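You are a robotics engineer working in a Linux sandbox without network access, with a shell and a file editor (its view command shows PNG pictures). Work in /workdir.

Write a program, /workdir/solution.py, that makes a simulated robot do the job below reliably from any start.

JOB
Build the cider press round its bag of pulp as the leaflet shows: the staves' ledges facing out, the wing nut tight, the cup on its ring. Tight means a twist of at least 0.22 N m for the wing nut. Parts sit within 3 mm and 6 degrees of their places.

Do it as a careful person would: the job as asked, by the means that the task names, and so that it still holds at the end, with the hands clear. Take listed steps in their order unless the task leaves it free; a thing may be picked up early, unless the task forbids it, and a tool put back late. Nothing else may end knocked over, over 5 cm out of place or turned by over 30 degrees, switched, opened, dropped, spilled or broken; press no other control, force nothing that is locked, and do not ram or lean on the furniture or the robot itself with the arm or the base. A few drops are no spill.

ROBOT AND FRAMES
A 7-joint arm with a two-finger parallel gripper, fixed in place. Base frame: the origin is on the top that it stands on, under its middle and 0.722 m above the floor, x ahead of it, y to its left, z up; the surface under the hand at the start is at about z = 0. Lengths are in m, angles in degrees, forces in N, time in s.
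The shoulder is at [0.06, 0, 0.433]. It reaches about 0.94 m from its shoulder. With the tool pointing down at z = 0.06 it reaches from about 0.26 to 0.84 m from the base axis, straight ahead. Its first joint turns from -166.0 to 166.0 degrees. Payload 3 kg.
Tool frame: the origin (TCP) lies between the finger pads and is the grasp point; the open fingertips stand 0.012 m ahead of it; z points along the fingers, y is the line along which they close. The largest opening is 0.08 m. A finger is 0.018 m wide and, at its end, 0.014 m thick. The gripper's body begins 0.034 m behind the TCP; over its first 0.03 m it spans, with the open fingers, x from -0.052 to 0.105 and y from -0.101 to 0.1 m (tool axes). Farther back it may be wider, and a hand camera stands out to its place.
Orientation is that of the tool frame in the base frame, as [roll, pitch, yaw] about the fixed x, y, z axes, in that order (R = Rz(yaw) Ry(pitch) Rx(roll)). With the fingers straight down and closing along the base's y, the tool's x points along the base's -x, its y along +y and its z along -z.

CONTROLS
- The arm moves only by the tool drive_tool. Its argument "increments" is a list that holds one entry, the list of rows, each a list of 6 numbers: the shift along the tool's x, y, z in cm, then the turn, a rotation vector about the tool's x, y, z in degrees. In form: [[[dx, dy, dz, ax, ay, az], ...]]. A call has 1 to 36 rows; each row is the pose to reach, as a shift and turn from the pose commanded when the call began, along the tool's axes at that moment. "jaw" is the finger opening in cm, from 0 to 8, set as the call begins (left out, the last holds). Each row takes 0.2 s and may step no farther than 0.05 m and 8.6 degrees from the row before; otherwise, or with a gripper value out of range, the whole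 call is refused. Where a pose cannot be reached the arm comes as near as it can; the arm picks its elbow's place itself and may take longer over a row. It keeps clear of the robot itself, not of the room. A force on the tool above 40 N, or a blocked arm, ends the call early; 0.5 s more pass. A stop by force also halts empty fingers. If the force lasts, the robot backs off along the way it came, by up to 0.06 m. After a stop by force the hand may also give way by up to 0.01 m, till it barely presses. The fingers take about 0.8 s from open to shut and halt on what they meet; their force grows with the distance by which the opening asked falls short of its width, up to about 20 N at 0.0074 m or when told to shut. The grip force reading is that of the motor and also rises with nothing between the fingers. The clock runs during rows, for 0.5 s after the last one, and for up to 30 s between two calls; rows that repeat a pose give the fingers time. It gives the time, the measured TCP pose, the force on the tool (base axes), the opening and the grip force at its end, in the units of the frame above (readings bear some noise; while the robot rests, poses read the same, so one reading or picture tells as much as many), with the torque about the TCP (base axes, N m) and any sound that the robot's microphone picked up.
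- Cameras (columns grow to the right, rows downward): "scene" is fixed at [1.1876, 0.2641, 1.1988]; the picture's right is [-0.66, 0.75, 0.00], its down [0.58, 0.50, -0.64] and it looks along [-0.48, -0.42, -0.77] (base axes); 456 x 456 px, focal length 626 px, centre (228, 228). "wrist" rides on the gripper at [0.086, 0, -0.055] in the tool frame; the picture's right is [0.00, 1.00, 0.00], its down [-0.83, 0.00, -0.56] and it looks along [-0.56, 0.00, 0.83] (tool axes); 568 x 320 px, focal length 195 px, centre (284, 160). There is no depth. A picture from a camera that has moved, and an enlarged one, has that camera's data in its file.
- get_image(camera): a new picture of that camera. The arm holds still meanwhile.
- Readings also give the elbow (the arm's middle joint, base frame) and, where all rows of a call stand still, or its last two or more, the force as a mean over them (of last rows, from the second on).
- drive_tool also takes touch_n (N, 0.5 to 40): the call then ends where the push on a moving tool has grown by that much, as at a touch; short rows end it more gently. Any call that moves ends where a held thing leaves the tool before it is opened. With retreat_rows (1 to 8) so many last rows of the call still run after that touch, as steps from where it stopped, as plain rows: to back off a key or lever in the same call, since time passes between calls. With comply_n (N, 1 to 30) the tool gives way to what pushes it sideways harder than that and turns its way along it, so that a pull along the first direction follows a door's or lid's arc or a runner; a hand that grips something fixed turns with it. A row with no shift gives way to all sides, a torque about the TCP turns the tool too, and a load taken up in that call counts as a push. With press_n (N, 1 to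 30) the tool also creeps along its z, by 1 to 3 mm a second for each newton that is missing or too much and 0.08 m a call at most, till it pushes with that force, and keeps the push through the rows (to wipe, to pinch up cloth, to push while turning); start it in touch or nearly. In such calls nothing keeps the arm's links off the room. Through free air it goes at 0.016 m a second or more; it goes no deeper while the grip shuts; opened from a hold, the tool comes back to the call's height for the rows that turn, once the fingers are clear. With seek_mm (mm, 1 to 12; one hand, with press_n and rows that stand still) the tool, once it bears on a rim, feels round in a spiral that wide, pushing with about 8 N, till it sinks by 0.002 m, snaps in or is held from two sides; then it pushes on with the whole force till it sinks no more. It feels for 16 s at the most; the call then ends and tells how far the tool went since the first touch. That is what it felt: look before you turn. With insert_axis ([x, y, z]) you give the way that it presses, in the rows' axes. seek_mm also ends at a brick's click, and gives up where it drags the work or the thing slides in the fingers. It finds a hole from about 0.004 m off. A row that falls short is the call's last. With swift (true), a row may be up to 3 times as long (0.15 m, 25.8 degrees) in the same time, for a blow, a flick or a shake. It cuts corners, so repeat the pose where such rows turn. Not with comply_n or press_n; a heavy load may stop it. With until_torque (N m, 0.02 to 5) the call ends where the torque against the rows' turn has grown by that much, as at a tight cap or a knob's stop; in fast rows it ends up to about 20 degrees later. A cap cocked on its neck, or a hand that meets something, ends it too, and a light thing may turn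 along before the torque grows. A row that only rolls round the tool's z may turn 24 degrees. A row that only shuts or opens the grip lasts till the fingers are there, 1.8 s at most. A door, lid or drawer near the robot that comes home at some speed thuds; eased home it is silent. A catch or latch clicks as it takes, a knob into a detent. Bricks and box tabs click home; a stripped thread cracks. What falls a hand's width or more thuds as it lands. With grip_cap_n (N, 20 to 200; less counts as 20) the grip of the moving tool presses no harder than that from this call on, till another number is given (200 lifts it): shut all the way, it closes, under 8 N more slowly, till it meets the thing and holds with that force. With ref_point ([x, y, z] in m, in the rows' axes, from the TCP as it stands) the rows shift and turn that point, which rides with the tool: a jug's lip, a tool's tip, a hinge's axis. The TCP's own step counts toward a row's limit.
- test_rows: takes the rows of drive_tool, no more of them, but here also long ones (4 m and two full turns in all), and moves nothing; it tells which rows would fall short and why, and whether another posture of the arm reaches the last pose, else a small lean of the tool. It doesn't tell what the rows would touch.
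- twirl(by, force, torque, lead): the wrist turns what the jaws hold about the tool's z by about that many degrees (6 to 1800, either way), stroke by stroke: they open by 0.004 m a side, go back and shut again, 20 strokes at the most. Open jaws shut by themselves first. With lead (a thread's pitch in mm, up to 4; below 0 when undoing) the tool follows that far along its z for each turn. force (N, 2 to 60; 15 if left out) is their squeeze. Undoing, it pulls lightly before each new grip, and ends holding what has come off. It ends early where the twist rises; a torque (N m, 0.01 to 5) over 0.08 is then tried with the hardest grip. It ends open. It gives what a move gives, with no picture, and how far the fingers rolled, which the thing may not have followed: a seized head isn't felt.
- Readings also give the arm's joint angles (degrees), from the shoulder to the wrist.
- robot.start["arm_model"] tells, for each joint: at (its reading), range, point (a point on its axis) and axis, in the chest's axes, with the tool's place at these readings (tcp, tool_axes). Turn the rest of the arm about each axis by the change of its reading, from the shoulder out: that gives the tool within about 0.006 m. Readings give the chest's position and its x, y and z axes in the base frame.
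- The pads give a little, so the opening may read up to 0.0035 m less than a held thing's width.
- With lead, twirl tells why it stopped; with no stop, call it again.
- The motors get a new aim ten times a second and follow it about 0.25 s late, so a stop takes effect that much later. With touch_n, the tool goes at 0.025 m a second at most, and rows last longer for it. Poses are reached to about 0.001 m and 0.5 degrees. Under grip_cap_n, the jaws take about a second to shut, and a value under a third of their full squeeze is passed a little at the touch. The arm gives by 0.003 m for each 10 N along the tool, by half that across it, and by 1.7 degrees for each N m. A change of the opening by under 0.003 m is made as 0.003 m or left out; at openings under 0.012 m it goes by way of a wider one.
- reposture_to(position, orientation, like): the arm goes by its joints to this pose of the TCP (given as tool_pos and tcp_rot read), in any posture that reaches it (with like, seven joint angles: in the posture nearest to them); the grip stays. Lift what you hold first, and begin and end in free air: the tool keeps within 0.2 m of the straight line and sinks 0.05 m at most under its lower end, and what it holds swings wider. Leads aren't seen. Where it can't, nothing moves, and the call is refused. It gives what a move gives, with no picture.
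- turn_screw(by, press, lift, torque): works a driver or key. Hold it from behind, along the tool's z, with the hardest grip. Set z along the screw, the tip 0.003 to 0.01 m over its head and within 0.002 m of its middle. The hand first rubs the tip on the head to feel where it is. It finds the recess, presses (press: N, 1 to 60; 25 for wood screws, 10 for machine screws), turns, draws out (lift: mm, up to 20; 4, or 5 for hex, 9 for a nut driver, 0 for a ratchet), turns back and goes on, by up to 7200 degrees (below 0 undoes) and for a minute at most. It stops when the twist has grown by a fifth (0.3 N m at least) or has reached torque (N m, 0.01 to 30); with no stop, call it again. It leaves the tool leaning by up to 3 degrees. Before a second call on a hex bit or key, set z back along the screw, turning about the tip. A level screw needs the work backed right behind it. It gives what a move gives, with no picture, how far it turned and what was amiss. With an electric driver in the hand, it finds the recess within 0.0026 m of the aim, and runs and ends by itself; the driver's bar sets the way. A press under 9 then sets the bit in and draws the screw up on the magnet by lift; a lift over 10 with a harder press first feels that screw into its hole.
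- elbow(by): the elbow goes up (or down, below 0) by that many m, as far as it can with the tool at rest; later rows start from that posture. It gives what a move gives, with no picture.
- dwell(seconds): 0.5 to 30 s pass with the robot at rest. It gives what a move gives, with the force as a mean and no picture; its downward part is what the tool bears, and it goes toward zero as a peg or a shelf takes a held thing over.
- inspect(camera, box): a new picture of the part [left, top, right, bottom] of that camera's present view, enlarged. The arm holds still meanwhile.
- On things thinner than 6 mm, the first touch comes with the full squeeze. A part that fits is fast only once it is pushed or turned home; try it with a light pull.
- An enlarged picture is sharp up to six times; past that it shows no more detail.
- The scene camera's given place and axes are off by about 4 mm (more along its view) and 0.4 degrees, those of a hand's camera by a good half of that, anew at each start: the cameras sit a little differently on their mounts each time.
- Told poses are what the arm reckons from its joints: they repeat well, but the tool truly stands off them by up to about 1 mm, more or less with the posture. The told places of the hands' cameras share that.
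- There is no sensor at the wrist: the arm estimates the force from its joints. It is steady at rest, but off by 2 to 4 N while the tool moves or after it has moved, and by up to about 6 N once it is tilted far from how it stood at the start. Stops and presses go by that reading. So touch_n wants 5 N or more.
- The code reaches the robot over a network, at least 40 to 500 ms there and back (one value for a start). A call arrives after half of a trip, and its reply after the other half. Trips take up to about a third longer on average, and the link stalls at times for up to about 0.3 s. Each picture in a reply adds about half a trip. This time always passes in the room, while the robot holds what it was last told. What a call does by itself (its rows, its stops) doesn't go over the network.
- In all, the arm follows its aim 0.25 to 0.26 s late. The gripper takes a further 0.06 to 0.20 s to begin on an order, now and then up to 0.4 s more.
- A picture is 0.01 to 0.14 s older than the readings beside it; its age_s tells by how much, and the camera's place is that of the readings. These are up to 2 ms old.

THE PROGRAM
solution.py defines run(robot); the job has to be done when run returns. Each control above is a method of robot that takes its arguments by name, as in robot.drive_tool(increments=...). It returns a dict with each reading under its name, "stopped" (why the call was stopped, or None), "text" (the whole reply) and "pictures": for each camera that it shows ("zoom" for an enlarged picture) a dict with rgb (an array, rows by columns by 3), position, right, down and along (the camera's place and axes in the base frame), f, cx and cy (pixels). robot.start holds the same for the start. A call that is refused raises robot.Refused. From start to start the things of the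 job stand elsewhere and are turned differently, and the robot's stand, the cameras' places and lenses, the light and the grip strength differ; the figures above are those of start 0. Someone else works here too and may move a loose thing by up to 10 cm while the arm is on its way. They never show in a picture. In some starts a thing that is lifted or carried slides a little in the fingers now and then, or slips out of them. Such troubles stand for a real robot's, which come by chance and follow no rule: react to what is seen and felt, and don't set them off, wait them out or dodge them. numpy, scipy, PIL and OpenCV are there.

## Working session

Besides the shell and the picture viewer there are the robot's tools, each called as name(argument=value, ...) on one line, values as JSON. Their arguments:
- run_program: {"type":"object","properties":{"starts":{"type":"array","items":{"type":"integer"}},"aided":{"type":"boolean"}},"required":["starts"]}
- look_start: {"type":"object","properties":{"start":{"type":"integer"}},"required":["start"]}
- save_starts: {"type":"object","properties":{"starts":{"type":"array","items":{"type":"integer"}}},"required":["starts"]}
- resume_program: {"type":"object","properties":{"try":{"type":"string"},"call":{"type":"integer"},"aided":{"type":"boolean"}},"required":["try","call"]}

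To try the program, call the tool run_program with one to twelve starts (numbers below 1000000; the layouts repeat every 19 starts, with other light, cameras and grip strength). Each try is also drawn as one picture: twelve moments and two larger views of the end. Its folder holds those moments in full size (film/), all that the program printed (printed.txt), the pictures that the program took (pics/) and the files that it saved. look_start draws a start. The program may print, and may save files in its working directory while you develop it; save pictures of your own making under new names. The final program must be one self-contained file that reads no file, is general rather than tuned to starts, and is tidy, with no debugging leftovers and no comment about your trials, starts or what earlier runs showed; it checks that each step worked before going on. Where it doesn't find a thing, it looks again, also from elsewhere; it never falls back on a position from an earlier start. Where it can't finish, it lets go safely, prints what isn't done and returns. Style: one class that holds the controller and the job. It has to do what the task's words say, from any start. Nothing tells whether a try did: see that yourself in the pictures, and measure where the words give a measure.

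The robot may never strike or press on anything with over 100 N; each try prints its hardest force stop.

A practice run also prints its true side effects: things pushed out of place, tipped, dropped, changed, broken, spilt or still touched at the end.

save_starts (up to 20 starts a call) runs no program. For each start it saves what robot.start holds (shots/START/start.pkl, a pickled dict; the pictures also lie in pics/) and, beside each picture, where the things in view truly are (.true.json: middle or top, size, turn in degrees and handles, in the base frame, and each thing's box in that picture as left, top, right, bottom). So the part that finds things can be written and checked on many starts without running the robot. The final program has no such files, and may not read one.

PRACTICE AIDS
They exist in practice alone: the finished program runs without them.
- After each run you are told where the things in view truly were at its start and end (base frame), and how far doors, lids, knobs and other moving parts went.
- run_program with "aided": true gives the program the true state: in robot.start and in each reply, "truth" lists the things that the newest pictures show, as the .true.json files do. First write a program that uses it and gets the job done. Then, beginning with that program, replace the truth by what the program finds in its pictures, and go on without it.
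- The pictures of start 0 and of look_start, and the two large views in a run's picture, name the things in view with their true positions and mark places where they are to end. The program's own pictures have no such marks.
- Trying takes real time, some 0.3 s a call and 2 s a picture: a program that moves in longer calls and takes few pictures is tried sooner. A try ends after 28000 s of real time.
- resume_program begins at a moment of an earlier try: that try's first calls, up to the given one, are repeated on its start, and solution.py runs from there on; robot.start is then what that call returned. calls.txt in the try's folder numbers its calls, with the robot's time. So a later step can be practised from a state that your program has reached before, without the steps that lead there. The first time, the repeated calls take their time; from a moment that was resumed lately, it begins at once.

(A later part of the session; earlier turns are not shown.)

```bash
cd /workdir && awk "/## state 12 /{p=1} p{print} /## state 14 /{if(p)exit}" runs/040_start93/log.txt | grep -vE "round |^  File|Traceback|confirm|\[view|feel None" | cut -c1-260 | head -40 | grep -vE "stand moved \[.?.?0\.|line up|feel|seated"; sed -n '/def log_swing/,/^def /p' dev/dbg.py | cut -c1-250; awk '$2>1240 && $2<1285 {printf "%s:%s:%s ", $1, $2, substr($4,1,2)}' runs/040_start93/calls.txt
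```

```text
## state 12 time 1239.6 cpu 154
== 1240 block seat [281.3 -16.2   9. ][   0.     0.  -166.2] grip [-20.   0.  18.][-180.    0. -180.] [ -20.   40.    5.  146. -150.    6.  -60.] [ -10.   29.   65.  143.  -50.   35. -174.] 1.0 cpu 156
   swing off 4.7 [   1.   19.  -16.  155. -142.   -8.  -65.] [   1.   20.  -14.  154. -146.   -9.  -60.] None
  gripped 0.0192 0.02 41.1 [-0.4  1.5 -1.8]
  held block change [-0.02 -0.26  0.05 -1.21 -4.36 -0.64] support [0.77, 0.77] 21.83 0.0192
  drop seat caution 1.0 room 0.0028 [-26.  37.  76. 148. -64.  41.  12.]
   swing off 6.27 [   9.    2.   15.  155. -146.  -27.  -58.] [   3.    2.   21.  155. -146.  -27.  -58.] None
refused [   8.8    1.5   14.8  155.  -145.5  -27.2  -57.8] [ -15.13   -2.31   94.15  138.22 -122.87   12.12  -10.13] 2
refused [   8.8    1.5   14.8  155.  -145.5  -27.2  -57.8] [  -3.16   -0.4    54.48  146.61 -134.19   -7.54  -33.97] 1
   swing off 13.24 [  16.    0.   21.  151. -140.  -17.  -46.] [   3.    1.   35.  151. -140.  -17.  -46.] None
   swing off 26.48 [  22.   -1.   28.  148. -130.   -7.  -39.] [  -3.   -0.   54.  147. -134.   -8.  -34.] None
   swing off 52.33 [  37.    0.   42.  139. -122.   14.  -13.] [ -15.   -2.   94.  138. -123.   12.  -10.] None
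  held block change [ 0.03 -0.21  0.01 -0.08  0.53  1.37] support [0.62, 0.63, 0.66, 0.49, 0.5, 0.52, 0.51, 0.25, 0.7] 21.84 0.0192
  stand moved [ 3.3  -9.89  0.24  1.22 -0.97 -6.46] support 0.61 173.44
  held block change [ 0.01  0.06  0.01  0.57 -0.7   1.34] support [0.65, 0.66, 0.68, 0.68, 0.58, 0.42, 0.26, 0.14, 0.69, 0.65, 0.36, 0.37] 21.83 0.0192
  in seat [  0.5 -19.6 173.6][  0.    0.1 179.9] [0.78, 0.78] 34.96
## state 13 time 1296.2 cpu 158
   swing off 6.72 [ 24.   4.  34. 141. -10.  45. -24.] [ 31.   4.  28. 141. -10.  45. -24.] None
  squeezed 0.0562 [ 0.4  0.8 -2.2] 0.2
  in seat [  1.   17.2 173.7][ 0.3 -0.1  0.5] [0.43, 0.16] 44.8
  in seat [  0.5 -18.4 173.4][   1.3    0.3 -179.8] [0.84, 0.84] 46.28
== 1318 disc seat [ 256.8 -103.2    9. ][ 0.   0.  89.4] grip [ 0.  0. 15.][180. -10. 100.] [  -9.   44.   -2.  142.  148.   -4. -168.] [ -8.  20.  63. 141. -35.  44.  -6.] 1.0 cpu 160
   swing off 6.55 [ 31.  -5.  27. 138.  -3.  55. -29.] [ 25.  -6.  34. 138.  -3.  55. -30.] None
   swing off 14.64 [ 17.   2.   8. 146.  71.  18. -99.] [  2.   2.  23. 146.  71.  18. -99.] None
   swing off 3.63 [ -29.    9.   22.  155.  143.  -19. -164.] [ -27.    9.   18.  154.  145.  -19. -168.] None
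   swing off 6.2 [ -30.   27.   20.  149.  140.  -20. -162.] [ -28.   26.   16.  148.  145.  -19. -168.] None
  gripped 0.0545 0.056 41.1 [-0.2  1.   1.6]
  held disc change [-0.29 -0.26  0.11  1.92 -1.93  0.93] support [0.71, 0.75] 36.43 0.0545
  drop seat caution 1.0 room 0.0037 [ -8.  21.  64. 141. -35.  44.  -6.]
refused [ -32.3  -18.7   34.   158.4  141.8  -22.7 -167.6] [-31.58   2.19  61.23 149.25  53.35  15.95 -86.8 ] 2
def log_swing(job,joints):
    d=np.abs(job.joints-joints).max()
    if d>3: log('   swing off',d,job.joints.round(),joints.round(),job.stopped)
def log_views(tag,views,things,others):
671:1240.6:in 672:1243.7:dr 673:1246.7:re 674:1249.6:re 675:1251.6:re 676:1252.0:in 677:1252.5:in 678:1254.8:dr 679:1255.2:in 680:1256.7:dr 681:1259.5:dr 682:1260.8:dr 683:1263.6:dr 684:1264.0:in 685:1268.2:re 686:1271.1:re 687:1273.1:re 688:1275.9:re 689:1278.2:re 690:1281.2:re 691:1281.5:in 692:1282.2:in 693:1283.5:dr 
```

```bash
cd /workdir && cat dev/p7_plan.py
```

```text
    # ------------------------------------------------------------ choosing grips

    def station(self, name, ways, grip, clutter, seated):
        """How the hand can serve a part at the end of one of its ways: come or go open, go or come loaded."""
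        tool = ways[0][-1] @ grip.pose
        if tool[2, 2] > -0.45 or not clears_part(name, grip):
            return None
        least, options = self.caution * (1.3 if seated else 2.5) * MM, []
        for play in (0.002, 0.004) if seated else (0.0035, 0.006, 0.01):
            opening = min(grip.width + 2 * play, 0.08)
            room = self.hand_room(tool, opening, clutter, 70)
            if room < least:
                break
            options.append((0.006 / room + (0.002 if seated else 0.006) / play, opening, room))
        if not options or not len(self.postures(tool)):
            return None
        cost, opening, room = min(options)
        cost += 2 * (1 + tool[2, 2]) + 2 * (seated and name == "stave" and grip.pose[0, 0] < 0)
        for rank, way in enumerate(ways):
            parts = [twisted(a, twist_between(a, b) * share) for a, b in zip(way, way[1:]) for share in (0, 0.4, 0.7, 0.9)]
            if any(self.hand_room(at @ grip.pose, grip.width, clutter) < least for at in parts):
                continue
            if name != "cup" and seated or self.lifts_clear(name, parts, way[-1], clutter):
                for back in (0.1, 0.06):
                    joints = self.reach(clutter, tool @ shift(z=-back), tool, *[at @ grip.pose for at in way[-2::-1]])
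                    if joints is not None:
                        cost += self.strain(joints).max() + 0.3 * rank + 5 * (0.1 - back)
                        return Record(way=way, opening=opening, room=room, back=back, joints=joints, cost=cost)
        return None

    def reach(self, clutter, *tools):
        """The easiest postures that take the tool through those poses, from the first in free air."""
        shunned = any(np.less(gap(tool, other), (0.02, 12)).all() for tool in tools for other in self.shunned)
        if not shunned and self.air(tools[0][None], clutter)[0] > 0.01 * self.caution - 0.014:
            joints = self.postures(*tools)
            for row in joints[:len(joints) * 3 // 4 + 1:len(joints) // 16 + 1]:
                if self.arm_room(row, clutter).min() > 0.01 * self.caution:
                    return row
        return None

    def lifts_clear(self, name, poses, rest, clutter):
        least = min(clearance(SHAPES[name], rest, clutter) - MM, 0.004)
        return all(clearance(SHAPES[name], at, clutter) >= least for at in poses)

    def ways_to(self, at, grip):
        """Ways by which a loose part can come down to that pose, or be lifted from it; a stretched arm draws it in."""
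        back, out = -(at @ grip.pose)[:3, 2] * (X + Y), (at[:3, 3] - SHOULDER) * (X + Y)
        inward = [-0.11 * unit(out) + 0.11 * Z] * int(np.linalg.norm(out) > 0.72)
        raised = [[pose(step) @ at, at] for step in [*inward, 0.13 * Z, 0.07 * Z]]
        return raised + [[pose(0.1 * back + 0.09 * Z) @ at, pose(0.05 * back + 0.012 * Z) @ at, shift(z=0.008) @ at, at]]

    def served(self, name, site, grip, clutter):
        key = (site.pose @ grip.pose + 1).round(4).tobytes()
        if key not in site.stations:
            site.stations[key] = self.station(name, site.ways or self.ways_to(site.pose, grip), grip, clutter, bool(site.seat))
        return site.stations[key]

    def best_move(self, name, start, goals, clutter):
        """The best grip and ways to take a part from its start to one of the goals."""
        best, tried = None, 0
        for grip in grips_for(name):
            if best and (tried > 30 or grip.cost + 2 > best.cost):
                break
            if goals[0].seat and not grip.final:
                continue
            pick = self.served(name, start, grip, clutter)
            for goal in goals if pick else ():
                if best and grip.cost + pick.cost + 0.9 > best.cost:
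                    break
                drop = self.served(name, goal, grip, clutter)
                if drop and (not best or grip.cost + pick.cost + drop.cost < best.cost):
                    best = Record(grip=grip, pick=pick, drop=drop, goal=goal, cost=grip.cost + pick.cost + drop.cost)
            tried += bool(pick and best)
        return best

    def chain(self, name, start, levels, clutter):
        """The first of the moves that take a part through one site of each level, with the cost of the worst."""
        stages = levels[0]
        while stages:
            move = self.best_move(name, start, stages, clutter)
            if not move or len(levels) == 1:
                return move
            after = self.chain(name, move.goal, levels[1:], clutter)
            if after and after.pick.cost < 5:
                move.cost = max(move.cost, after.cost)
                return move
            stages = [stage for stage in stages if stage.stations is not move.goal.stations]
        return None

    def free_spot(self, thing, clutter):
        """A level, handy place with room all round, to set a part down and grip it anew."""
        spots = lattice(self.mat.pose @ shift(0, 0.1), 0.46, 0.33, 0.02).reshape(-1, 3)
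        border = 0.1 if thing.name == "hoop" else 0.06
        spots = spots[ground(self.mat, spots, border) == ground(self.mat, spots, -border)]
        spots[:, 2] = ground(self.mat, spots)
        near, near_tall = (cKDTree(clutter.marks[:2, clutter.marks[2] > height].T).query(spots[:, :2])[0] for height in (-1, 0.06))
        room = np.minimum(np.minimum(near, near_tall - 0.05), 0.12)
        reach = np.linalg.norm((spots - SHOULDER)[:, :2], axis=1)
        merit = room - 2 * np.maximum(border + 0.01 - room, 0) - 3 * (reach - 0.52) ** 2
        return spots[np.argmax(merit + self.random.normal(0, 0.005 / self.caution, len(spots)))]

    def stages(self, thing, seat, spot, attitude):
        """Sites for the part at that spot, at all turns."""
        rest, stations = resting(thing.shape, attitude), {}
        if thing.name in ROUND and abs(attitude[2, 2]) > 0.7:
            return [site(pose(spot) @ rest @ twin, stations=stations) for twin in seat.twins]
        return [site(pose(spot) @ turn(Z, yaw) @ rest) for yaw in range(0, 360, 30)]

    def seats(self, seat):
        """Sites for a part in its seat, each way round that it fits."""
        stand, stations = self.stand.pose, {}
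        return [site(stand @ seat.pose @ twin, [[stand @ at @ twin for at in way] for way in seat.ways], seat, stations)
                for twin in seat.twins]

    def plan_drop(self, goal, seat):
        """How to put the part down as it lies in the fingers: at the goal if that can be done, else on a free spot."""
        part, clutter = self.held, self.clutter()
        grip = Record(pose=inverse(self.hold), width=self.grip.width, clear=True)
        choices = [self.seats(seat) if goal.seat else [site(goal.pose)]] if goal else []
        for attitude in (UPRIGHT, squared(part.pose)) * 3:
            choices.append(self.stages(part, seat, self.free_spot(part, clutter), attitude))
        for sites, self.caution in product(choices, (1.0, 0.6, 0.3)):
            drops = [Record(**vars(drop), goal=place) for place in sites
                     for drop in [self.station(part.name, place.ways or self.ways_to(place.pose, grip), grip, clutter,
                                               bool(place.seat))] if drop]
            for drop in sorted(drops, key=lambda d: d.cost + np.abs(d.joints[-1] - self.joints).max() / 300)[:2]:
                if self.route(self.joints, drop.joints[-1], clutter):
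                    return drop
        raise Impasse(f"there is nowhere to put the {part.name} down")

    def plan(self, things, seat, last=None):
        """The next move toward filling the seat, and the part that it is for.

        A part goes straight to the seat if it can, else by way of free spots, else it is first tipped up or brought clear.
        What the last move was meant to make possible is tried first.
        """
        name, rounds = seat.name, [(things, caution, (0, 1, 1, 2)) for caution in (1.0, 0.6, 0.3)]
        if last and last.goal and not last.goal.seat:
            rounds = [([last.thing], caution, (0, 1, 1)[:2 * last.depth - 1]) for caution in (1.0, 0.6)] + rounds
        elif last and not last.goal:
            rounds = [([last.thing], caution, (0, 1, 1, 2)) for caution in (1.0, 0.6)] + rounds
        for parts, self.caution, depths in rounds:
            seats, clutter = self.seats(seat), self.clutter(*parts)
            easiest = min((grip.cost + drop.cost for grip in grips_for(name) if grip.final for goal in seats[:4]
                           for drop in [self.served(name, goal, grip, clutter)] if drop), default=None)
            if easiest is None:
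                continue
            starts = [(thing, site(thing.pose), self.clutter(thing)) for thing in parts]
            options = []
            for depth, (thing, start, clutter) in product(depths, starts):
                spot, attitudes = self.free_spot(thing, clutter), [squared(thing.pose), UPRIGHT][2 - depth:]
                levels = [self.stages(thing, seat, spot, attitude) for attitude in attitudes]
                move = self.chain(name, start, [*levels, seats], clutter)
                if move:
                    move.thing, move.depth, move.cost = thing, depth, move.cost + 2.5 * depth
                    options.append(move)
                    if move.cost < easiest + 5 + 2.5 * depth:
                        break
            if options:
                return min(options, key=lambda option: option.cost)
            for thing, _, clutter in starts:
                move = self.plan_tip(thing, clutter)
                if not move and parts is things:
                    shifted = last and last.goal and gap(last.goal.pose, thing.pose)[0] < 0.03
                    move = not shifted and self.plan_shift(thing, seat, clutter) or self.plan_drag(thing, clutter)
                if move:
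                    return move
        raise Impasse(f"there is no way to bring a {name} to its place")

    def plan_tip(self, thing, clutter):
        """A move that sets an overturned part down at such a lean that it falls toward upright when let go."""
        shape, start, spot = thing.shape, site(thing.pose), self.free_spot(thing, clutter)
        leans = () if thing.name == "stave" else range(10, int(angle(thing.pose[:3, 2], Z)) - 20, 5)
        for lean, axis in product(leans, (Y, -Y, X, -X)):
            rests = [resting(shape, turn(axis, lean + more)) for more in (-5, 0, 7)]
            if np.diff([carry(rest, shape.skin.mean(0))[2] for rest in rests]).min() > 0:
                sites = [site(pose(spot + 0.004 * Z) @ turn(Z, yaw) @ rests[1]) for yaw in range(0, 360, 30)]
                move = self.best_move(thing.name, start, sites, clutter)
                if move:
                    move.thing, move.depth = thing, 1
                    return move
        return None

    def plan_shift(self, thing, seat, clutter):
        """A move that takes a part, lying as it does, to a free spot."""
        sites = self.stages(thing, seat, self.free_spot(thing, clutter), squared(thing.pose))
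        move = self.best_move(thing.name, site(thing.pose), sites, clutter)
        return move and Record(**vars(move), thing=thing, depth=1)

    def cramp(self, name, at, clutter):
        """A rough measure of how much stands in the way of the plainest grips on a part at that pose."""
        grips = [grip for grip in grips_for(name) if at[2, :3] @ grip.pose[:3, 2] < -0.85]
        counts = [np.sum(gaps_to(hand_shape(round(grip.width / MM) + 8, 70), at @ grip.pose, clutter.marks) < 0.008)
                  for grip in grips[::len(grips) // 14 + 1]]
        return np.sqrt(min(counts, default=0)) + 40 * max(0.28 - np.linalg.norm((at[:3, 3] - SHOULDER)[:2]), 0)

    def slides(self, name, at, clutter):
        """The free ways for a part over the ground, as lists of motions, each with whether it turns."""
        middle, corners = carry(at, SHAPES[name].centre), SHAPES[name].corners
        level = ground(self.mat, middle)
        for toward, speed, twist in product(range(0, 360, 30), (0.015, 0.005), (0,) if name in ROUND else (0, -12, 12)):
            motions = []
            for k in range(9 if twist or speed > 0.01 else 0):
                motion = pose(middle + k * speed * heading(toward)) @ turn(Z, k * twist) @ pose(-middle)
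                if (ground(self.mat, carry(motion, middle), -0.01) < level * (k > 0)
                        or ground(self.mat, carry(motion @ at, corners)).max() > ground(self.mat, carry(at, corners)).max()
                        or not self.lifts_clear(name, [motion @ at], at, clutter)):
                    break
                motions.append(motion)
            yield motions, bool(twist)

    def settled(self, name, at, clutter):
        """The pose, or the level one that a leaning part takes there if nothing props it up any more."""
        shape, middle = SHAPES[name], carry(at, SHAPES[name].centre)
        rest = pose(middle * (X + Y) + ground(self.mat, middle) * Z) @ resting(shape, squared(at))
        propped = gap(at, rest)[1] < 2 or on_brink(make_thing(name, rest), self.mat) or clearance(shape, rest, clutter) < 0
        return at if propped else rest

    def drags(self, name, at, clutter):
        """The drags that the arm can make, each with the best hold for it."""
        holds = []
        for tool, opening, firm in presses(name, at, int(1000 / self.caution ** 2), self.random):
            room = self.hand_room(tool, opening, clutter, 70)
            joints = self.reach(clutter, tool @ shift(z=-0.08), tool) if room > 0.004 * self.caution and len(holds) < 150 else None
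            if joints is not None:
                holds.append((0.01 / room + self.strain(joints).max() + 3 * (1 + tool[2, 2]) - firm, tool, opening, firm))
        holds.sort(key=lambda hold: hold[0])
        for motions, turns in self.slides(name, at, clutter):
            done = 1
            for _, tool, opening, _ in [hold for hold in holds if hold[3] or not turns][:25]:
                tools = list(takewhile(lambda t: self.hand_room(t, opening, clutter, 70) > 0.004 * self.caution,
                                       (motion @ tool for motion in motions)))
                joints = None
                while len(tools) > done and joints is None:
                    joints = self.reach(clutter, tool @ shift(z=-0.08), tool, tools[len(tools) // 2], tools[-1])
                    tools = tools[:-2] if joints is None else tools
                for k in range(done, len(tools)):
                    end = self.settled(name, motions[k] @ at, clutter)
                    yield Record(goal=None, tools=tools[:k + 1], opening=opening, end=end, joints=joints)
                done = max(done, len(tools))
                if done >= len(motions):
                    break

    def plan_drag(self, thing, clutter):
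        """The first of the drags that bring a cramped part to where it can be gripped."""
        name, untried = thing.name, [(0, thing.pose, None)]
        for _ in range(5):
            if not untried:
                break
            _, at, first = untried.pop(0)
            options = [(self.cramp(name, drag.end, clutter) + 0.2 * len(drag.tools)
                        + on_brink(make_thing(name, drag.end), self.mat), drag.end, first or drag)
                       for drag in self.drags(name, at, clutter)]
            for _, end, drag in sorted(options, key=lambda option: option[0])[:25]:
                picks = (self.served(name, site(end), grip, clutter) for grip in grips_for(name)[::3])
                if any(pick and pick.cost < 4 / self.caution for pick in picks):
                    drag.thing = thing
                    return drag
            untried = sorted([option for option in untried + options if np.greater(gap(option[1], at), (0.025, 20)).any()],
                             key=lambda option: option[0])
        return None
```

```bash
cd /workdir && grep -vE "round |^  File|^    |Traceback|\[view|^stave \[|swing off" runs/040_start92/log.txt | cut -c1-220 | sed -n 3,34p
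```

```text
hoop [0.67] [[0.12, False], [0.1, False], [0.12, False], [0.05, False], [0.1, False], [0.09, False], [0.07, False], [0.07, False], [0.1, False], [0.08, False], [0.08, False]]
half plate [0.83, 0.47] [[0.24, False], [0.22, False], [0.2, False], [0.16, False], [0.18, False], [0.17, False], [0.25, False], [0.14, False], [0.13, False], [0.16, False], [0.15, False], [0.13, False], [0.08, False]]
wing nut [0.72] []
cup [0.74] []
disc [0.8] []
block [0.89, 0.89] []
stand [296.4 366.7   8.5][ -0.   -0.  -91.3] [0.82, 1720.1] [-0.      0.0004 -0.0025 -0.0001  0.0011 -0.0007]
  confirm stave [ 143.2 -122.5    9.7][-150.3  -86.    61.3] moved [0.0085, 0.35] support 0.21 35.41
  search stave 3 [['[ 102.  -137.3   62.6][ 89.7  20.7 -90.1]', 0.46], ['[ 107.6 -120.4   17.1][ 88.3  18.1 -88.8]', 0.4], ['[ 110.9 -207.3   23.3][ 91.5  13.2 -88.6]', 0.34]]
  close look stave 4 [['[ 107.6 -120.4   17.1][ 88.3  18.1 -88.8]', 0.4], ['[ 110.9 -207.3   23.3][ 91.5  13.2 -88.6]', 0.34], ['[ 103.6 -115.8   16.3][ 83.3   5.  -86.6]', 0.38]]
refused [-44.1  38.3 -69.6 129.6  64.3 107.3 -14.3] [-82.68  76.99 -79.19 160.71  69.57 114.06 -60.  ] 2
refused [-64.5  54.3 -73.5 145.5  65.6 107.8 -36. ] [-82.68  76.99 -79.19 160.71  69.57 114.06 -60.  ] 1
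refused [-74.4  62.1 -76.  153.4  66.2 107.9 -46.7] [-82.68  76.99 -79.19 160.71  69.57 114.06 -60.  ] 0
Setback: the hand did not get where it was to go: None.
  close look stave 4 [['[ 110.9 -207.3   23.3][ 91.5  13.2 -88.6]', 0.34], ['[ 103.6 -115.8   16.3][ 83.3   5.  -86.6]', 0.38], ['[  44.2 -115.7   33.3][ 91.3  33.2 -89.9]', 0.45], ['[  12.  -113.1   10.7][83.6 89.2 83.5
  close look stave 4 [['[ 103.6 -115.8   16.3][ 83.3   5.  -86.6]', 0.38], ['[  44.2 -115.7   33.3][ 91.3  33.2 -89.9]', 0.45], ['[  12.  -113.1   10.7][83.6 89.2 83.5]', 0.44], ['[ -25.9 -139.7   16.8][89.3 10.6 90.1]',
  search stave 4 [['[  18.5 -134.1   42.5][-84.4  10.4  90.8]', 0.43], ['[  60.6 -155.7   19.5][ 85.6   3.4 -90.9]', 0.33], ['[  10.7 -190.1   79.4][127.3   0.9 -98.7]', 0.32]]
  close look stave 3 [['[  60.6 -155.7   19.5][ 85.6   3.4 -90.9]', 0.33], ['[  10.7 -190.1   79.4][127.3   0.9 -98.7]', 0.32], ['[ -55.6 -124.    85.2][-90.3   0.8  90. ]', 0.69], ['[ -43.4 -111.1   17.4][ 90.2 -13.4  9
  close look stave 4 [['[  10.7 -190.1   79.4][127.3   0.9 -98.7]', 0.32], ['[ -55.6 -124.    85.2][-90.3   0.8  90. ]', 0.69], ['[ -43.4 -111.1   17.4][ 90.2 -13.4  90. ]', 0.53], ['[  27.1 -126.9   50.9][ 90.1  32.2 -9
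  close look stave 4 [['[ -55.6 -124.    85.2][-90.3   0.8  90. ]', 0.69], ['[ -43.4 -111.1   17.4][ 90.2 -13.4  90. ]', 0.53], ['[  27.1 -126.9   50.9][ 90.1  32.2 -90. ]', 0.36]]
  confirm stave [ -56.7 -124.    85.3][-90.1   1.2  90. ] moved [0.0012, 0.39] support 0.21 101.48
  search stave 3 [['[ -58.1 -124.2   84.8][-90.1   0.3  89.9]', 0.71]]
  confirm stave [ -59.2 -124.2   84.9][-90.1   1.   90. ] moved [0.0011, 0.63] support 0.2 101.42
== 330 stave seat [339.2 770.2   9. ][  0.    0.  -66.6] grip [ 8.5  0.  72. ][180.  20.   0.] [ 67.  76.   2.  53.  19.  39. -60.] [   5.   28.   30.  139. -148.   -6.   90.] 1.0 cpu 146
  confirm stave [338.6 772.3   9. ][  0.    0.  -68.3] moved [0.0022, 1.65] support 0.78 47.36
Setback: a part was not where it had been.
Setback: no free way for the arm.
Setback: no free way for the arm.
  search stave 3 [['[-165.2 -124.3   84.3][89.9 -0.3 89.9]', 0.72], ['[ -14.1 -141.6    6.2][-112.5   84.5   68. ]', 0.44]]
  search stave 3 [['[-165.  -124.    84.6][89.7 -1.1 89.8]', 0.62], ['[ -13.4 -186.5   24.3][-90.9  11.5  89.4]', 0.43], ['[ -24.2 -140.8   14.1][-92.9   0.2 -89.7]', 0.41]]
  close look stave 3 [['[ -13.4 -186.5   24.3][-90.9  11.5  89.4]', 0.43], ['[ -24.2 -140.8   14.1][-92.9   0.2 -89.7]', 0.41], ['[-163.  -124.1   84.6][89.9  0.8 89.9]', 0.6], ['[-173. -110.   14.][-90.5  27.3 -90.1]', 
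  close look stave 4 [['[ -24.2 -140.8   14.1][-92.9   0.2 -89.7]', 0.41], ['[-163.  -124.1   84.6][89.9  0.8 89.9]', 0.6], ['[-173. -110.   14.][-90.5  27.3 -90.1]', 0.44], ['[-106.  -138.1   48.5][-89.5  62.6  90.6]', 
```

View /workdir/runs/040_start92/film.png

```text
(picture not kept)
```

```bash
cd /workdir; wc -l dev/p*.py; cat dev/p6_control.py
```

```text
   202 dev/p1_geom.py
    69 dev/p2_arm.py
   188 dev/p3_vision.py
   109 dev/p4_shapes.py
   151 dev/p4b_grips.py
   342 dev/p5_find.py
   293 dev/p6_control.py
   262 dev/p7_plan.py
   586 dev/p8_job.py
  2202 total


# ---------------------------------------------------------------- the controller and the job

RUN_UP = np.array([1.5, 1.5, 5]) * MM
PECKS = [(0, 0), (0, 0), (1.2, 0), (-1.2, 0), (0, 1), (0, -1), (2.4, 0), (-2.4, 0), (1.2, 1), (-1.2, -1), (1.2, -1), (-1.2, 1)]
PITCH, STROKE, NUT_LOW = 1.6 * MM, (-80, 100), 207.5 * MM
Mishap, Impasse = InterruptedError, LookupError


class CiderPress:
    """Drives the robot through the leaflet's steps."""

    def __init__(self, robot):
        self.robot = robot
        self.random = np.random.default_rng(0)
        self.limits = np.array(robot.start["arm_model"]["range"]).T
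        self.mount = np.eye(4)
        self.things = [make_thing("pedestal", np.eye(4))]
        self.focal = robot.start["pictures"]["wrist"]["f"]
        self.caution, self.shunned, self.tight = 1.0, [], False
        self.mat = self.stand = self.footing = None
        self.held = self.hold = self.known_hold = self.grip = None
        self.opening = robot.start["width"]
        self.note(robot.start)
        self.aim = self.above = self.tool

    # ------------------------------------------------------------ moving

    def note(self, reply):
        self.tool = pose(reply["tool_pos"], Rotation.from_euler("xyz", reply["tcp_rot"], degrees=True).as_matrix())
        self.joints = np.array(reply["joint angles"])
        self.force, self.torque = np.array(reply["ft_force"]), np.array(reply["ft_torque"])
        self.width = reply["width"]
        self.stopped = reply["stopped"]
        self.reply = reply
        log_stop(self)
        if self.held and self.width < max(self.grip.width - 0.005, 0.3 * self.grip.width):
            part, self.held, self.aim = self.held, None, self.tool
            part.pose, part.last, part.lost = NOWHERE, self.tool @ self.hold, True
            raise Mishap(f"the {part.name} slipped out of the fingers")

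    def rows(self, poses):
        twists = [twist_between(np.eye(4), inverse(self.aim) @ p) for p in poses]
        return [[np.r_[100 * t[:3], np.degrees(t[3:])].round(4).tolist() for t in twists]]

    def move(self, *targets, stride=0.025, swing=7.0, rest=0, **options):
        """Moves the tool in straight lines. Only a move that feels its way (options) may be stopped."""
        poses = [self.aim]
        for target in targets:
            start = poses[-1]
            distance, degrees = gap(start, target)
            count = int(max(distance / stride, degrees / swing)) + 1
            poses += [twisted(start, twist_between(start, target) * (k + 1) / count) for k in range(count)]
        poses = poses[1:] + poses[-1:] * rest
        while poses:
            part, poses = poses[:36], poses[36:]
            self.note(self.robot.drive_tool(increments=self.rows(part), **options))
            distance, degrees = gap(self.tool, part[-1])
            if self.stopped or distance > 0.008 or degrees > 4:
                self.aim = self.tool
                if options:
                    return
                self.shunned.append(poses[-1] if poses else part[-1])
                raise Mishap(f"the hand did not get where it was to go: {self.stopped}")
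            self.aim = part[-1]

    def jaws(self, opening, **options):
        self.opening = min(opening, 0.08)
        self.move(self.aim, jaw=round(100 * self.opening, 3), **options)

    def travel(self, joints):
        """Takes the arm to that posture through free air."""
        clutter = self.clutter()
        route = self.route(self.joints, joints, clutter)
        if route is None:
            self.shunned.append(link_poses(joints)[7])
            raise Mishap("no free way for the arm")
        for posture in route:
            self.swing_to(posture)

    def swing_to(self, joints, splits=2):
        """Goes to the posture by the joints, in stages where the tool's path would bulge or sag."""
        places = link_poses(np.linspace(self.joints, joints, 9))[:, 7, :3, 3]
        bulge = np.linalg.norm(places - np.linspace(places[0], places[-1], 9), axis=1).max()
        if bulge > 0.14 or places[:, 2].min() < places[[0, -1], 2].min() - 0.03:
            self.swing_to((self.joints + joints) / 2, splits)
            self.swing_to(joints, splits)
            return
        target = link_poses(joints)[7]
        angles, self.above = Rotation.from_matrix(target[:3, :3]).as_euler("xyz", degrees=True), None
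        try:
            reply = self.robot.reposture_to(position=target[:3, 3].tolist(), orientation=angles.tolist(), like=joints.tolist())
        except self.robot.Refused:
            log("refused", self.joints, joints, splits)
            if splits:
                self.swing_to((self.joints + joints) / 2, splits - 1)
                self.swing_to(joints, splits - 1)
            else:
                self.move(*link_poses(np.linspace(self.joints, joints, 6))[1:, 7], stride=0.015, swing=5)
                self.above = self.aim
            return
        self.note(reply)
        log_swing(self, joints)
        arrived = not self.stopped and gap(self.tool, target)[0] < 0.01
        self.aim = self.above = target if arrived else self.tool
        if not arrived:
            self.shunned.append(target)
            raise Mishap(f"the arm was stopped on its way: {self.stopped}")

    # ------------------------------------------------------------ room for the arm and the hand

    def others(self, *skipped):
        return [t for t in self.things if t is not self.held and not any(t is s for s in skipped)]

    def clutter(self, *skipped):
        return make_clutter(self.others(*skipped))

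    def floor(self, points):
        """Height up to which the room under the points counts as taken."""
        return ground(self.mat, points, 0.004) if self.mat else np.full(points.shape[:-1], 0.29)

    def room(self, centres, sizes, clutter):
        """The least free space round a set of balls (..., ball, 3)."""
        above = centres[..., 2] - self.floor(centres)
        return (np.minimum(clutter.tree.query(centres, distance_upper_bound=0.15)[0], above) - sizes).min(-1)

    def arm_room(self, joints, clutter):
        """Free space round the arm's links, and between the hand and the arm."""
        frames = link_poses(joints)
        balls = arm_balls(frames)
        hand = np.einsum("nij,kj->nki", frames[:, 7, :3, :3], HAND_BALLS[:, :3]) + frames[:, None, 7, :3, 3]
        outer, sizes = np.concatenate([balls[:, 10:], hand], 1), np.r_[BALL_SIZE[10:], HAND_BALLS[:, 3]]
        column = np.clip(outer[..., 2:], 0.1, SHOULDER[2]) * Z + SHOULDER * (X + Y)
        girth = np.interp(outer[..., 2], (0.12, 0.2), (0.078, 0.06))
        to_column = (np.linalg.norm(outer - column, axis=2) - girth - sizes).min(1)
        to_arm = np.linalg.norm(outer[:, :, None] - balls[:, None, :4], axis=3) - BALL_SIZE[:4] - sizes[:, None]
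        to_wrist = np.linalg.norm(hand[:, :, None] - balls[:, None, 7:11], axis=3) - BALL_SIZE[7:11] - HAND_BALLS[:, 3:]
        to_itself = np.minimum(to_column, to_arm.min((1, 2))) - 0.014 * self.caution
        return np.minimum.reduce([self.room(balls, BALL_SIZE, clutter), to_itself, to_wrist.min((1, 2)) + 0.02])

    def air(self, tools, clutter):
        """Free space round the hand, and what it carries, at tool poses on its way."""
        balls = HAND_BALLS
        if self.held:
            points = carry(self.hold, self.held.shape.marks)
            balls = np.r_[balls, np.c_[points, np.full(len(points), 0.006)]]
        centres = np.einsum("nij,kj->nki", tools[:, :3, :3], balls[:, :3]) + tools[:, None, :3, 3]
        return self.room(centres, balls[:, 3], clutter)

    def hand_room(self, tool, opening, clutter, sweep=0):
        """Free space round the hand's true shape, up to 0.02 m. The fingertips may go near the ground."""
        hand = hand_shape(round(opening / MM), sweep)
        corners = carry(tool, hand.corners)
        height = corners[:, 2] - self.floor(corners)
        least = min(0.02, np.where(hand.corners[:, 2] > 0, 8 * (height - 0.7 * MM), height).min())
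        return least if least < 0 else clearance(hand, tool, clutter, least)

    def strain(self, joints):
        """How awkward postures are: near the joints' ends, stretched, or with the elbow aside."""
        spare = np.minimum(joints - self.limits[0], self.limits[1] - joints)
        return (np.sum(np.maximum(1 - spare / 25, 0) ** 2, -1) + np.maximum(1 - joints[..., 3] / 55, 0) ** 2 * 3
                + (np.maximum(joints[..., 3] - 152, 0) / 8) ** 2 + (joints[..., 2] / 110) ** 2 + (joints[..., 4] / 200) ** 2)

    def postures(self, *tools):
        """The rows of postures that take the tool through those poses, the easiest first."""
        joints = np.stack([solve_arm(tool, ROLLS).reshape(-1, 7) for tool in tools], 1)
        valid = ((joints > self.limits[0] + 4) & (joints < self.limits[1] - 4)).all((1, 2)) & (joints[..., 3] > 36).all(1)
        joints = joints[valid & (np.abs(np.diff(joints, axis=1)) < 50).all((1, 2))]
        return joints[np.argsort(self.strain(joints).max(1))]

    def freedom(self, joints, clutter):
        """Free space round the arm, the hand and its load in each posture."""
        return np.minimum(self.air(link_poses(joints)[:, 7], clutter), self.arm_room(joints, clutter) + 0.012)

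    def free_stretch(self, start, end, ends, clutter):
        """How far a line of postures keeps its height and its distance, or at least gains them near the route's ends."""
        joints = np.linspace(start, end, int(np.abs(end - start).max() / 2) + 3)
        places = link_poses(joints)[:, 7, :3, 3]
        gone = np.linalg.norm(places[:, None] - ends.places, axis=2)
        needed = np.minimum(ends.margin, (ends.freedom - 0.003 + 0.1 * gone).min(1))
        lowest = np.minimum(0.18, (ends.places[:, 2] - 0.01 + 0.3 * gone).min(1))
        blocked = np.flatnonzero((self.freedom(joints, clutter) < needed) | (places[:, 2] < lowest))
        return joints[max(blocked[0] - 3, 0)] if len(blocked) else end

    def raised(self, joints, height, scatter=0.0):
        """The posture most like that one with the tool higher up and nearer to a handy reach; the tool leans if it must."""
        tool = link_poses(joints)[7]
        out = (tool[:3, 3] - SHOULDER) * (X + Y)
        step = np.clip(0.45 - np.linalg.norm(out), -height, height) * unit(out) / 2 + self.random.normal(height * Z, scatter)
        options = self.postures(pose(step) @ tool)[:, 0]
        costs = np.abs(options - joints).max(1) + 10 * self.strain(options)
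        if costs.min(initial=np.inf) < 75:
            return options[costs.argmin()]
        rates = link_poses(joints + np.eye(7)[:4])[:, 7, :3, 3] - tool[:3, 3]
        return np.clip(joints + np.r_[np.linalg.lstsq(rates.T, step, 0.1)[0], 0, 0, 0], *(self.limits + DETOUR_MARGINS))

    def route(self, start, end, clutter):
        """The postures by which to go to the end: by way of raised ones, or else as two trees of them find."""
        both = np.array([start, end])
        ends = Record(places=link_poses(both)[:, 7, :3, 3], freedom=self.freedom(both, clutter))
        trees = [[start]], [[end]]

        def grow(tree, aim):
            path = min(tree, key=lambda path: np.linalg.norm((path[-1] - aim) * JOINT_WEIGHTS))
            tree.append([*path, self.free_stretch(path[-1], aim, ends, clutter)])
            return tree[-1][-1]

        for attempt in range(400):
            side, ends.margin = attempt % 2, np.interp(attempt, (40, 250), (0.022, 0.011))
            if attempt < 7 or attempt % 6 < 2:
                aim = self.raised(both[side], 0.07 * (1 + (attempt - 1) // 2 % 3), 0.06 * (attempt > 6)) if attempt else start
            else:
                near = trees[side][self.random.integers(len(trees[side]))][-1]
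                toward = (both[1 - side] - near) * self.random.random((16, 7)) + self.random.normal(0, 30, (16, 7))
                aims = np.clip(near + toward * self.random.uniform(0.2, 1), *(self.limits + DETOUR_MARGINS))
                aim = aims[np.argmax(np.minimum(self.freedom(aims, clutter), 0.07))]
            aim = grow(trees[side], aim)
            if grow(trees[1 - side], aim) is aim:
                path, route = [*trees[0][-1], *trees[1][-1][-2::-1]], []
                while len(path) > 1:
                    path = path[next((k for k in range(len(path) - 1, 1, -1)
                                      if self.free_stretch(path[0], path[k], ends, clutter) is path[k]), 1):]
                    route.append(path[0])
                return route
        return None

    # ------------------------------------------------------------ looking

    def snap(self, points=None, margin=0.01):
        """A picture by the hand's camera, enlarged to the points, or to all above the fingers."""
        box_ = np.array([93, 0, 475, 215])
        if points is not None:
            camera = Record(pose=self.tool @ CAMERA @ self.mount, f=self.focal, centre=WRIST_SIZE / 2)
            pixels = project(camera, points)
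            pad = margin * camera.f / np.linalg.norm(points - camera.pose[:3, 3], axis=1).min()
            low, high = np.clip([pixels.min(0) - pad, pixels.max(0) + pad], 0, WRIST_SIZE)
            half = WRIST_SIZE * np.clip(((high - low) / WRIST_SIZE).max(), 1 / 6, 1) / 2
            middle = np.clip((low + high) / 2, half, WRIST_SIZE - half)
            box_ = np.r_[middle - half, middle + half]
        picture = self.robot.inspect(camera="wrist", box=np.round(box_).astype(int).tolist())["pictures"]["zoom"]
        view = make_view(picture, self.mount)
        self.aim = self.tool = view.tool = view.told @ inverse(CAMERA)
        view.blockers = [Record(shape=finger_shape(round(self.width / MM)), pose=view.tool)]
        return view

    def face(self, point, eyes, merit=None):
        """Takes the camera to the best of the eyes that it can reach, looking at the point."""
        clutter, options = self.clutter(), []
        for k, eye in enumerate(eyes):
            along = unit(point - eye)
            side = unit(np.cross(along, [0.6, 0.8, 0.01]))
            frame = pose(eye, np.c_[side, np.cross(along, side), along])
            tools = np.array([frame @ turn(Z, roll) @ inverse(SIGHT) for roll in range(0, 360, 30)])
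            for tool in tools[self.air(tools, clutter) > 0.02]:
                joints = self.postures(tool)[:12, 0]
                if len(joints):
                    cost = self.strain(joints) + np.abs(joints - self.joints).max(1) / 70
                    options.append((cost.min() - (0 if merit is None else merit[k]), joints[cost.argmin()]))
        for _, joints in sorted(options, key=lambda option: option[0])[:40]:
            if self.arm_room(joints[None], clutter)[0] > 0.02 and self.route(self.joints, joints, clutter):
                try:
                    self.travel(joints)
                    return True
                except Mishap as mishap:
                    print(f"Setback: {mishap}.")
        return False

    def survey_spots(self):
        """Points of the table to look at: those on or near the mat as the scene camera shows it."""
        spots = np.array([(x, y, 0) for x in np.arange(-0.3, 0.95, 0.2) for y in np.arange(-0.9, 0.95, 0.2)])
        reach = np.linalg.norm(spots[:, :2] - SHOULDER[:2], axis=1)
        spots = spots[(reach > 0.13) & (reach < 0.9)]
        scene = make_view(self.robot.start["pictures"]["scene"])
        cells = np.stack([*np.meshgrid(np.arange(-0.5, 1.2, 0.01), np.arange(-1.2, 1.2, 0.01)), np.zeros((240, 170))], -1)
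        green = is_green(sample(scene, cells)) & in_frame(scene, cells) & (np.linalg.norm(cells, axis=2) < 1.1)
        green = cv2.morphologyEx(green.astype(np.uint8), cv2.MORPH_OPEN, np.ones((5, 5)))
        if green.sum() > 1000:
            spots = spots[cKDTree(cells[green > 0]).query(spots)[0] < 0.19]
        return spots

    def survey(self, scatter=0.0):
        """Pictures of the whole table from above."""
        views, spots = [], [spot + self.random.normal(0, scatter, 3) * (X + Y) for spot in self.survey_spots()]
        while spots:
            here = (self.tool @ CAMERA)[:3, 3]
            spot = spots.pop(int(np.argmin([np.linalg.norm((s - here)[:2]) + 0.3 * np.radians(bearing(s - SHOULDER))
                                            for s in spots])))
            outward = unit((spot - SHOULDER) * (X + Y))
            aside = np.array([0, -0.1, 0.1, -0.2, 0.2, 0.3])
            if self.face(spot, [spot + 0.45 * Z + a * outward for a in aside], -6 * np.abs(aside)):
                views.append(self.snap())
        return views
```

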